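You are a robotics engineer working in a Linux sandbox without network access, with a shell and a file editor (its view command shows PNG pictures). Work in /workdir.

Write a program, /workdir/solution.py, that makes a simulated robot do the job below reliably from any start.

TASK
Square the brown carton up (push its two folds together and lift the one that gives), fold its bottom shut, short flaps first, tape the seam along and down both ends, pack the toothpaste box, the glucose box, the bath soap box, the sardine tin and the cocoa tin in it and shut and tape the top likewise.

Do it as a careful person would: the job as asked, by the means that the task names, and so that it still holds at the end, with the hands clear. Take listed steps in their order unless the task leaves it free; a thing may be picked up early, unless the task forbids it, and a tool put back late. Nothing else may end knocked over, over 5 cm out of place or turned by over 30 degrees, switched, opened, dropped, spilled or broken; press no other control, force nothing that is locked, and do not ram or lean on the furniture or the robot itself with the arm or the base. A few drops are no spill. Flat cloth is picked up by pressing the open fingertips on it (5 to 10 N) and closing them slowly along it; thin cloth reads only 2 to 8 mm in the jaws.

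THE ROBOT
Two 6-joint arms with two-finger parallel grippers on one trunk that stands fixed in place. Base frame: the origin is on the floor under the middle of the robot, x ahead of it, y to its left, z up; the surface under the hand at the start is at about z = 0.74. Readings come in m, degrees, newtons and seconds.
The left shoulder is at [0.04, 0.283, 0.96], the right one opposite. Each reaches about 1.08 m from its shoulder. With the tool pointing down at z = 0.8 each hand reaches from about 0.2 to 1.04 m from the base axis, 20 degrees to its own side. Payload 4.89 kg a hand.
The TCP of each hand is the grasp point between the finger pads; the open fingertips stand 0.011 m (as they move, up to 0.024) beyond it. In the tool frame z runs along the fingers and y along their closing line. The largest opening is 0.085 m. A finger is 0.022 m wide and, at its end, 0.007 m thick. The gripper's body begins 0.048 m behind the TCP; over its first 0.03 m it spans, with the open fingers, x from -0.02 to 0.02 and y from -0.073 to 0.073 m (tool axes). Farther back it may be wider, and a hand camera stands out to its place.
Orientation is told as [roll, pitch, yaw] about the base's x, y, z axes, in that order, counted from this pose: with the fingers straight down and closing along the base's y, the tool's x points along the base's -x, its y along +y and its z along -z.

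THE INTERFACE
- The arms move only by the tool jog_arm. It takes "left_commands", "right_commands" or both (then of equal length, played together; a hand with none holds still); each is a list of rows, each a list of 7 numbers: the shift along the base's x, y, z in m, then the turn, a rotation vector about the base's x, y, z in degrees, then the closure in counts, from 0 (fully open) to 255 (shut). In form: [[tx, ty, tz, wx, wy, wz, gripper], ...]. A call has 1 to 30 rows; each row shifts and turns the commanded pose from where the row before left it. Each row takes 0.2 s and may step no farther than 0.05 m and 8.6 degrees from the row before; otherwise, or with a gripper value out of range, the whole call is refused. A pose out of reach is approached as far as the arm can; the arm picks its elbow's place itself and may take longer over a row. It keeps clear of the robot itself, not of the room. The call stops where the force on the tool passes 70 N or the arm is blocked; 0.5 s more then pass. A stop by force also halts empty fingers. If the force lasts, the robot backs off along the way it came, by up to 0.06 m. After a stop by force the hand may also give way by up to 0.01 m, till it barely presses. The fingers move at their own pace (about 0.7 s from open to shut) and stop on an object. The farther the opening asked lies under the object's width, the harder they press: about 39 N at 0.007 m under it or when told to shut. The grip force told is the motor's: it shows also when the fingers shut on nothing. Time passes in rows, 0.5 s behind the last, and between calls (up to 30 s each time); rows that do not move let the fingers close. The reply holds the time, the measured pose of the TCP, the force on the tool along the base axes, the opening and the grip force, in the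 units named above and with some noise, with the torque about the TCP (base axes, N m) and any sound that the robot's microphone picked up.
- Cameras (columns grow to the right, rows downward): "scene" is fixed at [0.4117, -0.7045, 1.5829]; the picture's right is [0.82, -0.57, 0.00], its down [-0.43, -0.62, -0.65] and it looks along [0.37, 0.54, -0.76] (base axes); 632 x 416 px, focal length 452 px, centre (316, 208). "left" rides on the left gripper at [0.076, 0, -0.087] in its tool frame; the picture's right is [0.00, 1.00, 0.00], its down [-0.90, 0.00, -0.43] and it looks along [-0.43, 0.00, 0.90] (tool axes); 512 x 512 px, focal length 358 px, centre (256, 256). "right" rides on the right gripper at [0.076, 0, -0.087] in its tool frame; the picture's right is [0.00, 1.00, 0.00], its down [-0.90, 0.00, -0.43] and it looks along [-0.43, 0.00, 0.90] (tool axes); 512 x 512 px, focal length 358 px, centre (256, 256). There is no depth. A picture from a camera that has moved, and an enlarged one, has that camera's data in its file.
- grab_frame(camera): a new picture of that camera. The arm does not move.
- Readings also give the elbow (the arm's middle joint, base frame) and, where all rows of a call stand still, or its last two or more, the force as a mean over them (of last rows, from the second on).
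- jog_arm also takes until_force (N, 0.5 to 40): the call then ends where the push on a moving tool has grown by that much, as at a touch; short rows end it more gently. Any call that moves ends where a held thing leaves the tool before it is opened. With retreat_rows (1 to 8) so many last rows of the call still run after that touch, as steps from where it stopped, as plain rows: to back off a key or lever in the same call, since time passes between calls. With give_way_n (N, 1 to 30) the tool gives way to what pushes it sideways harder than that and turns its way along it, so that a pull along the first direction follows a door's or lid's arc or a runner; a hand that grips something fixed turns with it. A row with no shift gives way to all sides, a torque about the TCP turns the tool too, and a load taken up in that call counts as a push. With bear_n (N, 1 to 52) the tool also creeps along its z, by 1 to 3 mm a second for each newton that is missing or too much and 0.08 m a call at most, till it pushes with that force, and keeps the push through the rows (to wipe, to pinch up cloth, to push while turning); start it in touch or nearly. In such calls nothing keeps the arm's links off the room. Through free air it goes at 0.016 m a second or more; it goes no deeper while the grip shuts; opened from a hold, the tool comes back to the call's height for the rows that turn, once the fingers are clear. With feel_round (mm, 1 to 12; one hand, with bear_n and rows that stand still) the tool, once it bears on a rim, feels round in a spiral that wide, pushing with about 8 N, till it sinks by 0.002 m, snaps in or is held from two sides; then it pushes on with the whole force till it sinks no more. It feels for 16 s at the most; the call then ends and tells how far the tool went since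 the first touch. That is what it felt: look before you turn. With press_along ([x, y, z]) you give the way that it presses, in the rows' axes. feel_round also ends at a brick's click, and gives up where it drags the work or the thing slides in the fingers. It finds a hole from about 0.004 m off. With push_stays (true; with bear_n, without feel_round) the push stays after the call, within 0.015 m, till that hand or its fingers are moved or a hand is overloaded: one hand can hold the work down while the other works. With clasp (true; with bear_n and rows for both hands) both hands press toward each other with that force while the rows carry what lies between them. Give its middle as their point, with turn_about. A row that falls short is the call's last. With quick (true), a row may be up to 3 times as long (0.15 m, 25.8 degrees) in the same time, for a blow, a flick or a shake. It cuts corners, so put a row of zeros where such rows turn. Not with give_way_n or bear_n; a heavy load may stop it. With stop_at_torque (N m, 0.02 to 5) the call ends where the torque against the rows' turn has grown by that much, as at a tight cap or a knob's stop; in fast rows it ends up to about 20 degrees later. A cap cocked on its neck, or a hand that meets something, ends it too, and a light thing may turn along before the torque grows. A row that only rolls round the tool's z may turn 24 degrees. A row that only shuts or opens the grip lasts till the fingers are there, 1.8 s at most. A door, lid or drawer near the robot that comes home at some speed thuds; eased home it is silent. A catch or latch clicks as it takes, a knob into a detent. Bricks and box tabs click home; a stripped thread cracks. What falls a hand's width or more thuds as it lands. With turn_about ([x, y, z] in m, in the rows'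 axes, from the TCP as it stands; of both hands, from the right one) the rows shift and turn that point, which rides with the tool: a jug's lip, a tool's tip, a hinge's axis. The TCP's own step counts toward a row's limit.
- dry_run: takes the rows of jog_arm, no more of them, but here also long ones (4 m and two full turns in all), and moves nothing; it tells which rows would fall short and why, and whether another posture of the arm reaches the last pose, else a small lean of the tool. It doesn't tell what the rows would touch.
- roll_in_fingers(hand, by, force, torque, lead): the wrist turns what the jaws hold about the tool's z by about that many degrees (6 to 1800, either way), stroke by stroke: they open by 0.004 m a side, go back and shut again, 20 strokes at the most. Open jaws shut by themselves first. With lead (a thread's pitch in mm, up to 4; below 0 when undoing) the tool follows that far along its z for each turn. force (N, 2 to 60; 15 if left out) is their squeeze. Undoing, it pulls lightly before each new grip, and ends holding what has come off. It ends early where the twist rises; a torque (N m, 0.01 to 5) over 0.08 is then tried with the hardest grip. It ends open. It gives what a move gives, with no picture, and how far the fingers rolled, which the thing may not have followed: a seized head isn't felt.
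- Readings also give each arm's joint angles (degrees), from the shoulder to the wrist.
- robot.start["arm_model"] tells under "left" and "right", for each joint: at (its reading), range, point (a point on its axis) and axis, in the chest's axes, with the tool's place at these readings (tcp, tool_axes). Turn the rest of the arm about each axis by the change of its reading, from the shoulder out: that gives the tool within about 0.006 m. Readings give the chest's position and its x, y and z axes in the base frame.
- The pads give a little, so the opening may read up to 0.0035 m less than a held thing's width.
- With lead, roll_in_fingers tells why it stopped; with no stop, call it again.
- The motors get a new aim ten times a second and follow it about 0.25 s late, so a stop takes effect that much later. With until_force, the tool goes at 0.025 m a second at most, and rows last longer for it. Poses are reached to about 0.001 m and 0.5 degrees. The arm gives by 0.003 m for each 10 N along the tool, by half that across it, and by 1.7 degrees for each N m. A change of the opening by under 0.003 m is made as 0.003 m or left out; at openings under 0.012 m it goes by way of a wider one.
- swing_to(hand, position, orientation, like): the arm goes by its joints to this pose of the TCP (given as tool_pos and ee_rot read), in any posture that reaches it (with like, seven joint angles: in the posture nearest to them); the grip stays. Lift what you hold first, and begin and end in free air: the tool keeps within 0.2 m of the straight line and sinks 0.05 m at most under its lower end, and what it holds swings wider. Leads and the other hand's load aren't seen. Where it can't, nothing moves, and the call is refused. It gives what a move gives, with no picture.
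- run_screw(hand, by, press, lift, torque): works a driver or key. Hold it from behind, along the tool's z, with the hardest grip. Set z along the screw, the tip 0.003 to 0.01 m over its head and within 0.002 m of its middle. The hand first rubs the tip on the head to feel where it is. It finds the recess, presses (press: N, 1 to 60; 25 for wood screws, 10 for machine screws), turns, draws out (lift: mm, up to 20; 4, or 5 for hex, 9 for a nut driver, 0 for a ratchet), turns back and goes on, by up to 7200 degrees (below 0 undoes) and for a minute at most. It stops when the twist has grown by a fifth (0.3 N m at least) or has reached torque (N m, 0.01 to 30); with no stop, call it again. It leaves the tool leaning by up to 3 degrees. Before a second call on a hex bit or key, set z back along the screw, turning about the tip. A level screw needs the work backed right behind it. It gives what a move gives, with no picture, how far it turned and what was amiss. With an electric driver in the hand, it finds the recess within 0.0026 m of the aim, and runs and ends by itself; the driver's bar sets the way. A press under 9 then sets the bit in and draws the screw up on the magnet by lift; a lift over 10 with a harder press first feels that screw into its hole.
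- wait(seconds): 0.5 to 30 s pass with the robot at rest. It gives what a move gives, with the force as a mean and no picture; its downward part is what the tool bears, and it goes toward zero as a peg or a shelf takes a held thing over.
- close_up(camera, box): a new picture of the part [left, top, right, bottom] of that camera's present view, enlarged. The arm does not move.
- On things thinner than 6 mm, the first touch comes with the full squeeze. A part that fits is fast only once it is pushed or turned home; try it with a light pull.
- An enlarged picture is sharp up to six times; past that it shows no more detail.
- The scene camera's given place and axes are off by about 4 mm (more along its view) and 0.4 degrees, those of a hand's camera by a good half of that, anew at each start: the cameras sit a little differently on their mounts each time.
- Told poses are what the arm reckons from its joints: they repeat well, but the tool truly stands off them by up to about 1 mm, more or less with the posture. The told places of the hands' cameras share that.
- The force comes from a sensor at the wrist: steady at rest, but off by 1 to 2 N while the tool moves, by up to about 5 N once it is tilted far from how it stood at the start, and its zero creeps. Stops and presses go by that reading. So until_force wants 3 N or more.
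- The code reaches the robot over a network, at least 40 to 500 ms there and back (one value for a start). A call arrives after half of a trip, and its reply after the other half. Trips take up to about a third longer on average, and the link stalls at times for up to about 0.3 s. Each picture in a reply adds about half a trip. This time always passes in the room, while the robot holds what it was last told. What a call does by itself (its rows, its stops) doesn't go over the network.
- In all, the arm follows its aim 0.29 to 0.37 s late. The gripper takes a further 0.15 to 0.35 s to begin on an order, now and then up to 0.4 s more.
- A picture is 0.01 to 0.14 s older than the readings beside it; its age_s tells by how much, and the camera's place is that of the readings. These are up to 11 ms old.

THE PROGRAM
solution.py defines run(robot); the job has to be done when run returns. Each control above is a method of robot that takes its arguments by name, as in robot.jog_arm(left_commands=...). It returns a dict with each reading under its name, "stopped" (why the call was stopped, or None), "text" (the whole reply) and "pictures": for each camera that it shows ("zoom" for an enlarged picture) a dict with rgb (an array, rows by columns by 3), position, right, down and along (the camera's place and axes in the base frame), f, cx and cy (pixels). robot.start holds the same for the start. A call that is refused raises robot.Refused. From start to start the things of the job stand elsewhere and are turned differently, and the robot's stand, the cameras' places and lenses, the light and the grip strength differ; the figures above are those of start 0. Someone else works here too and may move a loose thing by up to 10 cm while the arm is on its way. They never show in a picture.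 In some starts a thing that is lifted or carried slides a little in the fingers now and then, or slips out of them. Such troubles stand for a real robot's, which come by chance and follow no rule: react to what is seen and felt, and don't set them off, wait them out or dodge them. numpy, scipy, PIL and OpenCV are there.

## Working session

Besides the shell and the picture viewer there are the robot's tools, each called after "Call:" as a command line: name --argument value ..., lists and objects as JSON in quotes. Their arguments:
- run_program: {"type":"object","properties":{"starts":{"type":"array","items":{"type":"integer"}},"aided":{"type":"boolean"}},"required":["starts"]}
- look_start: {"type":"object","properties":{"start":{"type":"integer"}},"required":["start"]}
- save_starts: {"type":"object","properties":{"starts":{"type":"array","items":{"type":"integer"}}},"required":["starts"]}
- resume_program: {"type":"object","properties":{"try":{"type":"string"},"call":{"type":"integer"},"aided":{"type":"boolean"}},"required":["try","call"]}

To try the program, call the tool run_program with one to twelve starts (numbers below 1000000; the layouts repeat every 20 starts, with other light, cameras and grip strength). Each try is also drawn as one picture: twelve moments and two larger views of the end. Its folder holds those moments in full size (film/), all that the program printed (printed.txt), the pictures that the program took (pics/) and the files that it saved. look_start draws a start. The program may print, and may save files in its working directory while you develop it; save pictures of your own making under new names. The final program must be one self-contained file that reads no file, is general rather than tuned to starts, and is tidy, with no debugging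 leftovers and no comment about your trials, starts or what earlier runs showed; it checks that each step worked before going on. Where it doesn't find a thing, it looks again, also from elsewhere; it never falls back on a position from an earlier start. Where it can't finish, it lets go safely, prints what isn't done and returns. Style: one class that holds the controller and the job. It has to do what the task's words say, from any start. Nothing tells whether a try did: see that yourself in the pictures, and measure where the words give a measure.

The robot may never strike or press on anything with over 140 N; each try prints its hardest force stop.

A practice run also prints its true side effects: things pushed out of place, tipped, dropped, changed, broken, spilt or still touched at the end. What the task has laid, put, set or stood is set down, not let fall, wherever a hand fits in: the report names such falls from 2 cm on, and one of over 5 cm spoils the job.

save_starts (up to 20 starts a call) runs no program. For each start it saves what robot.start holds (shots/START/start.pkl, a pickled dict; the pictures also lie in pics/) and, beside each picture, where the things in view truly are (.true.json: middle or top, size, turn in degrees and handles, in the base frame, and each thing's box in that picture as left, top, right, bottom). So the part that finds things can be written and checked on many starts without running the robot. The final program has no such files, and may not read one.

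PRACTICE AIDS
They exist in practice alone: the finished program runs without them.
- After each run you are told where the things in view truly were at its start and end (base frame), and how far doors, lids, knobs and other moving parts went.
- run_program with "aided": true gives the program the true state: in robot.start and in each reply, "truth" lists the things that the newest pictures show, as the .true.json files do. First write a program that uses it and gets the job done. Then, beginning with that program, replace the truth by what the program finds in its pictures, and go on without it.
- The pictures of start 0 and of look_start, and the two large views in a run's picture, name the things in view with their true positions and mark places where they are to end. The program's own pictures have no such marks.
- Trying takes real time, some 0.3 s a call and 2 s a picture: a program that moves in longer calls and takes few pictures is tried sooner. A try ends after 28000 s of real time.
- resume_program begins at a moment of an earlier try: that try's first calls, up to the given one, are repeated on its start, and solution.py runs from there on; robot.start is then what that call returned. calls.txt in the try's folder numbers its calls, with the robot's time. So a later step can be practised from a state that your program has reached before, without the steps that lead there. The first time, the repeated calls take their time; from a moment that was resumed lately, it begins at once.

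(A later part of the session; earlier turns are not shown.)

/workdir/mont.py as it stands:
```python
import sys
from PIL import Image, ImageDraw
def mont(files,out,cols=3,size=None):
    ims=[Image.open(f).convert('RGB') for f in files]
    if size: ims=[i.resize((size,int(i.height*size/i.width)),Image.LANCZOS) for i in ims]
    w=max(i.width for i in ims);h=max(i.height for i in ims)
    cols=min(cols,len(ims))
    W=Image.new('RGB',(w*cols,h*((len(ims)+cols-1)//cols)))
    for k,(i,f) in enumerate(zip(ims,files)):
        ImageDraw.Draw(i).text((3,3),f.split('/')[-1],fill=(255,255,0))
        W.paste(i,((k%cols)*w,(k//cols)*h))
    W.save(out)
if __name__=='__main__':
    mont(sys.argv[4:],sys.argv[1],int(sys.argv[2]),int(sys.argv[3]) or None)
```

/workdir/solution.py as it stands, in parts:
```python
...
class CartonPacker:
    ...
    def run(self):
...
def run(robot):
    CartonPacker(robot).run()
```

View /workdir/tmp/m.png

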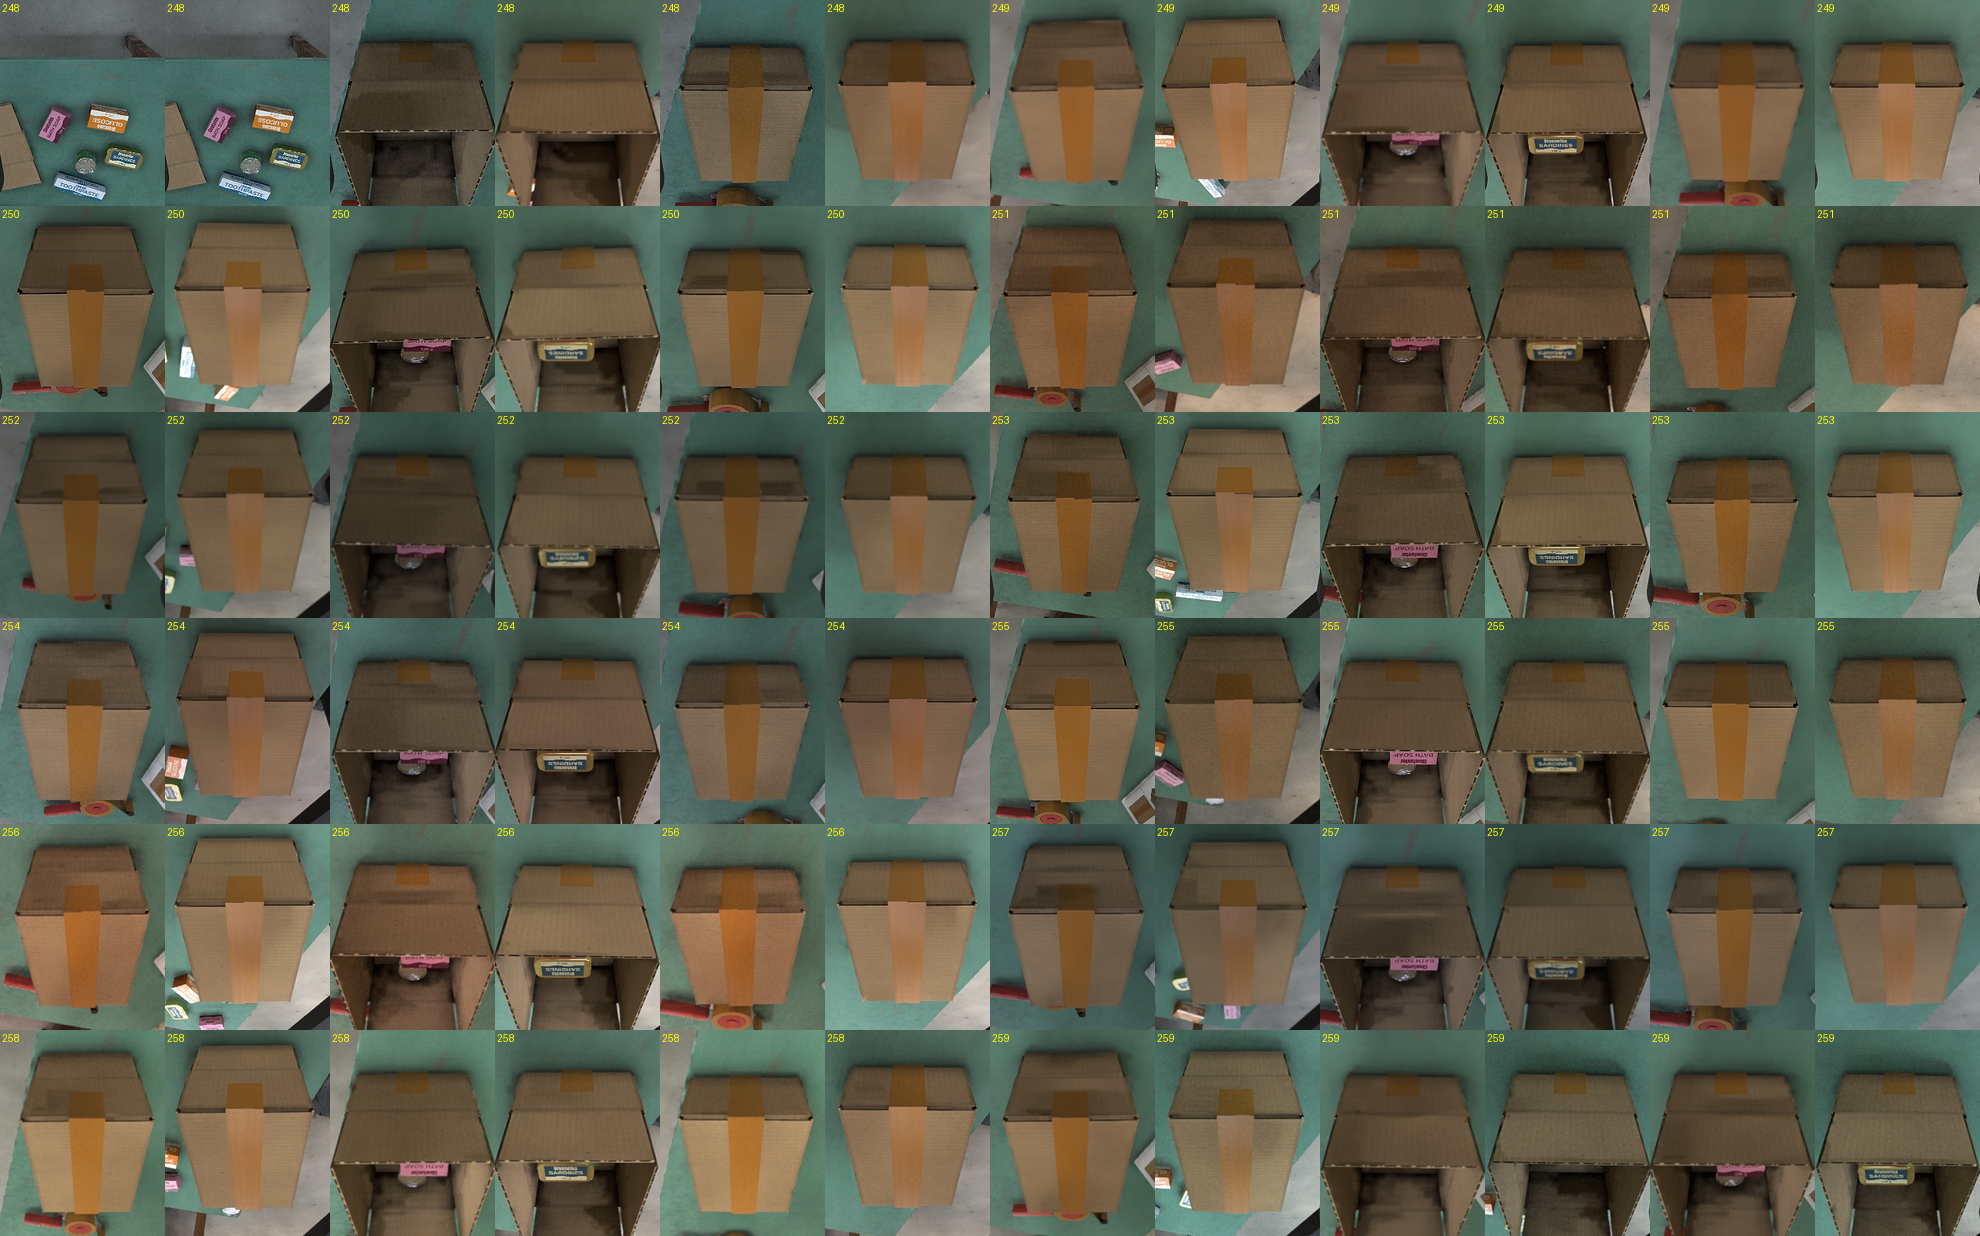

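```bash
cd /workdir; python3 - <<'EOF'
import glob,os,subprocess
fs=[]
for s in (248,259):
    P=sorted(f for f in glob.glob(f'runs/056_start{s}/pics/*.png') if not os.path.basename(f).startswith('000'))
    n=[int(os.path.basename(f)[:3]) for f in P]; L=['left' in f for f in P]
    pairs=[i for i in range(len(P)-1) if L[i] and not L[i+1] and n[i+1]-n[i]<=2]
    bot=[i for i in pairs if i>=5 and not any(L[i-5:i])][0]
    fs+=[P[i] for i in (bot,bot+1,pairs[-2],pairs[-2]+1,pairs[-1],pairs[-1]+1)]
subprocess.run(['python3','mont.py','tmp/m.png','6','320',*fs])
EOF
grep -n -E "truth|open\(|pickle|import |print\(|TODO|start [0-9]|run [0-9]|\.json|savez|imwrite" solution.py; grep -c "^class " solution.py; wc -l solution.py; grep -n "#" solution.py | cut -c1-150; tail -5 solution.py; python3 -m pyflakes solution.py 2>&1 | head
```

```text
6:import contextlib
7:import re
9:import cv2
10:import numpy as np
11:from scipy import ndimage, optimize
12:from scipy.spatial import cKDTree
13:from scipy.spatial.transform import Rotation
150:def footprint(name, posture):
596:            rim = footprint(name, self.posture[name]) * [1, 1, 0]
1133:        return on_table(self.places[name] if place is None else place, footprint(name, self.posture[name]))[:, :2]
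1453:            print(f"Mishap: {mishap}")
1531:            print("The carton is packed and taped.")
1533:            print(f"Giving up: {reason}. Not done: {', '.join(step[0] for step in steps)}.")
1
1541 solution.py
18:# Robot
27:# Where a hand looks over the table from: x, height and lean
33:# Carton: half sizes between the middles of the walls, and heights over the table
44:# Goods in packing order: size, u of the middle in the carton, and the v to try in turn
54:# Heights of a good's underside while it is carried
57:# Tape gun lying on its side: x runs from the handle to the roller, z up from the table
66:# How the gun can rest, as roll, pitch and height of its middle: on its plate, upturned, and three ways on edge
71:# The gun is carried nose down by this angle, so that its weight twists it less in the fingers
201:# Colours as (log R/G, log B/G), in the light that gives the table its listed colour
215:# What each thing shows: first the colour that gives it away, then its other colours
225:# Matches from which a thing is taken for certain, and under which it counts as not seen
435:    # ---------------------------------------------------------------- arms
533:    # ---------------------------------------------------------------- looking
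660:    # ---------------------------------------------------------------- squaring and turning the carton
782:    # ---------------------------------------------------------------- folding the flaps
863:    # ---------------------------------------------------------------- taping
1124:    # ---------------------------------------------------------------- goods
1354:    # ---------------------------------------------------------------- making room
1424:    # ---------------------------------------------------------------- the job
            self.park(*SIDE)


def run(robot):
    CartonPacker(robot).run()
python3.13: No module named pyflakes
```

View /workdir/tmp/m.png

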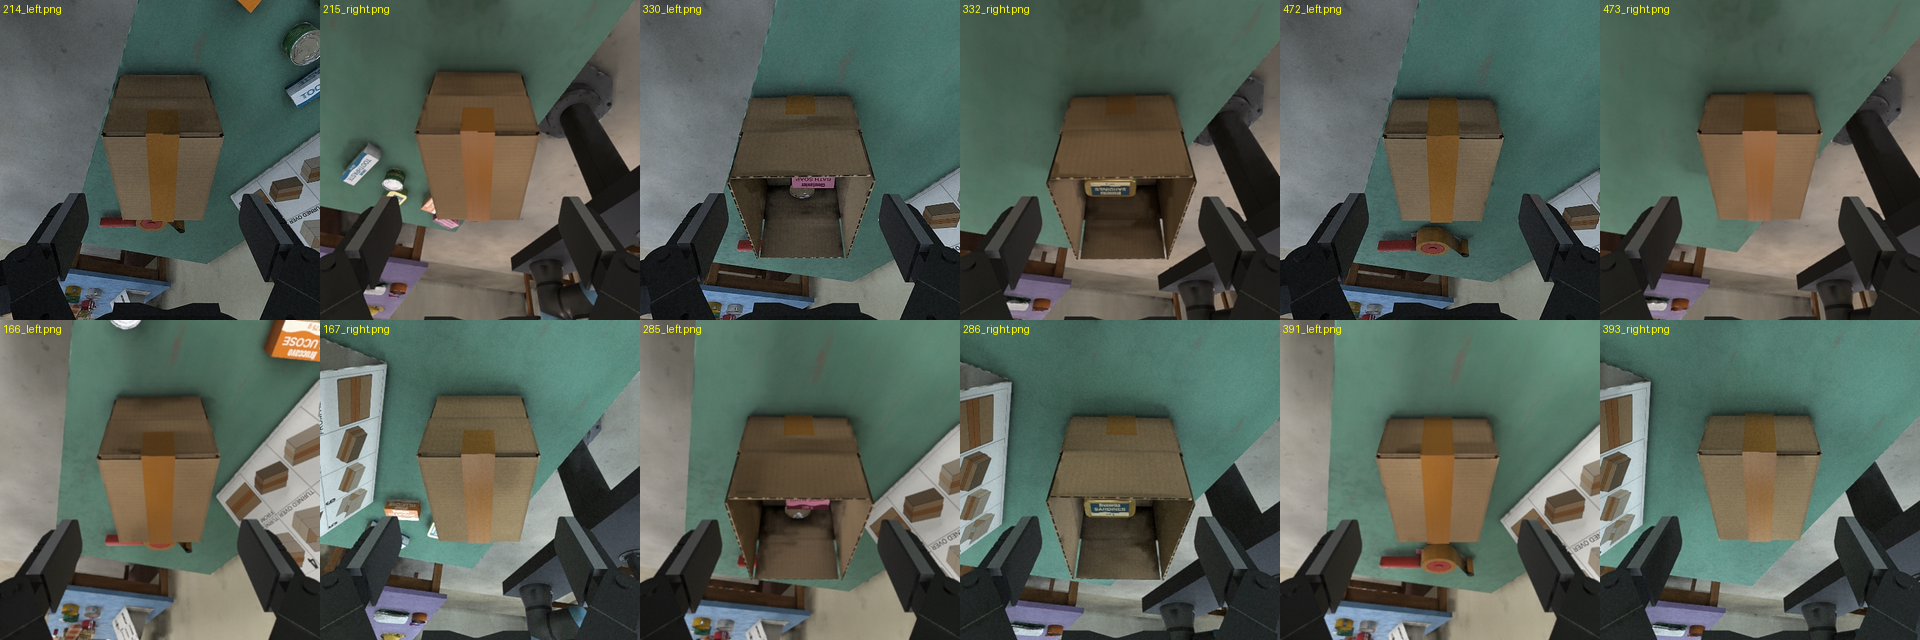

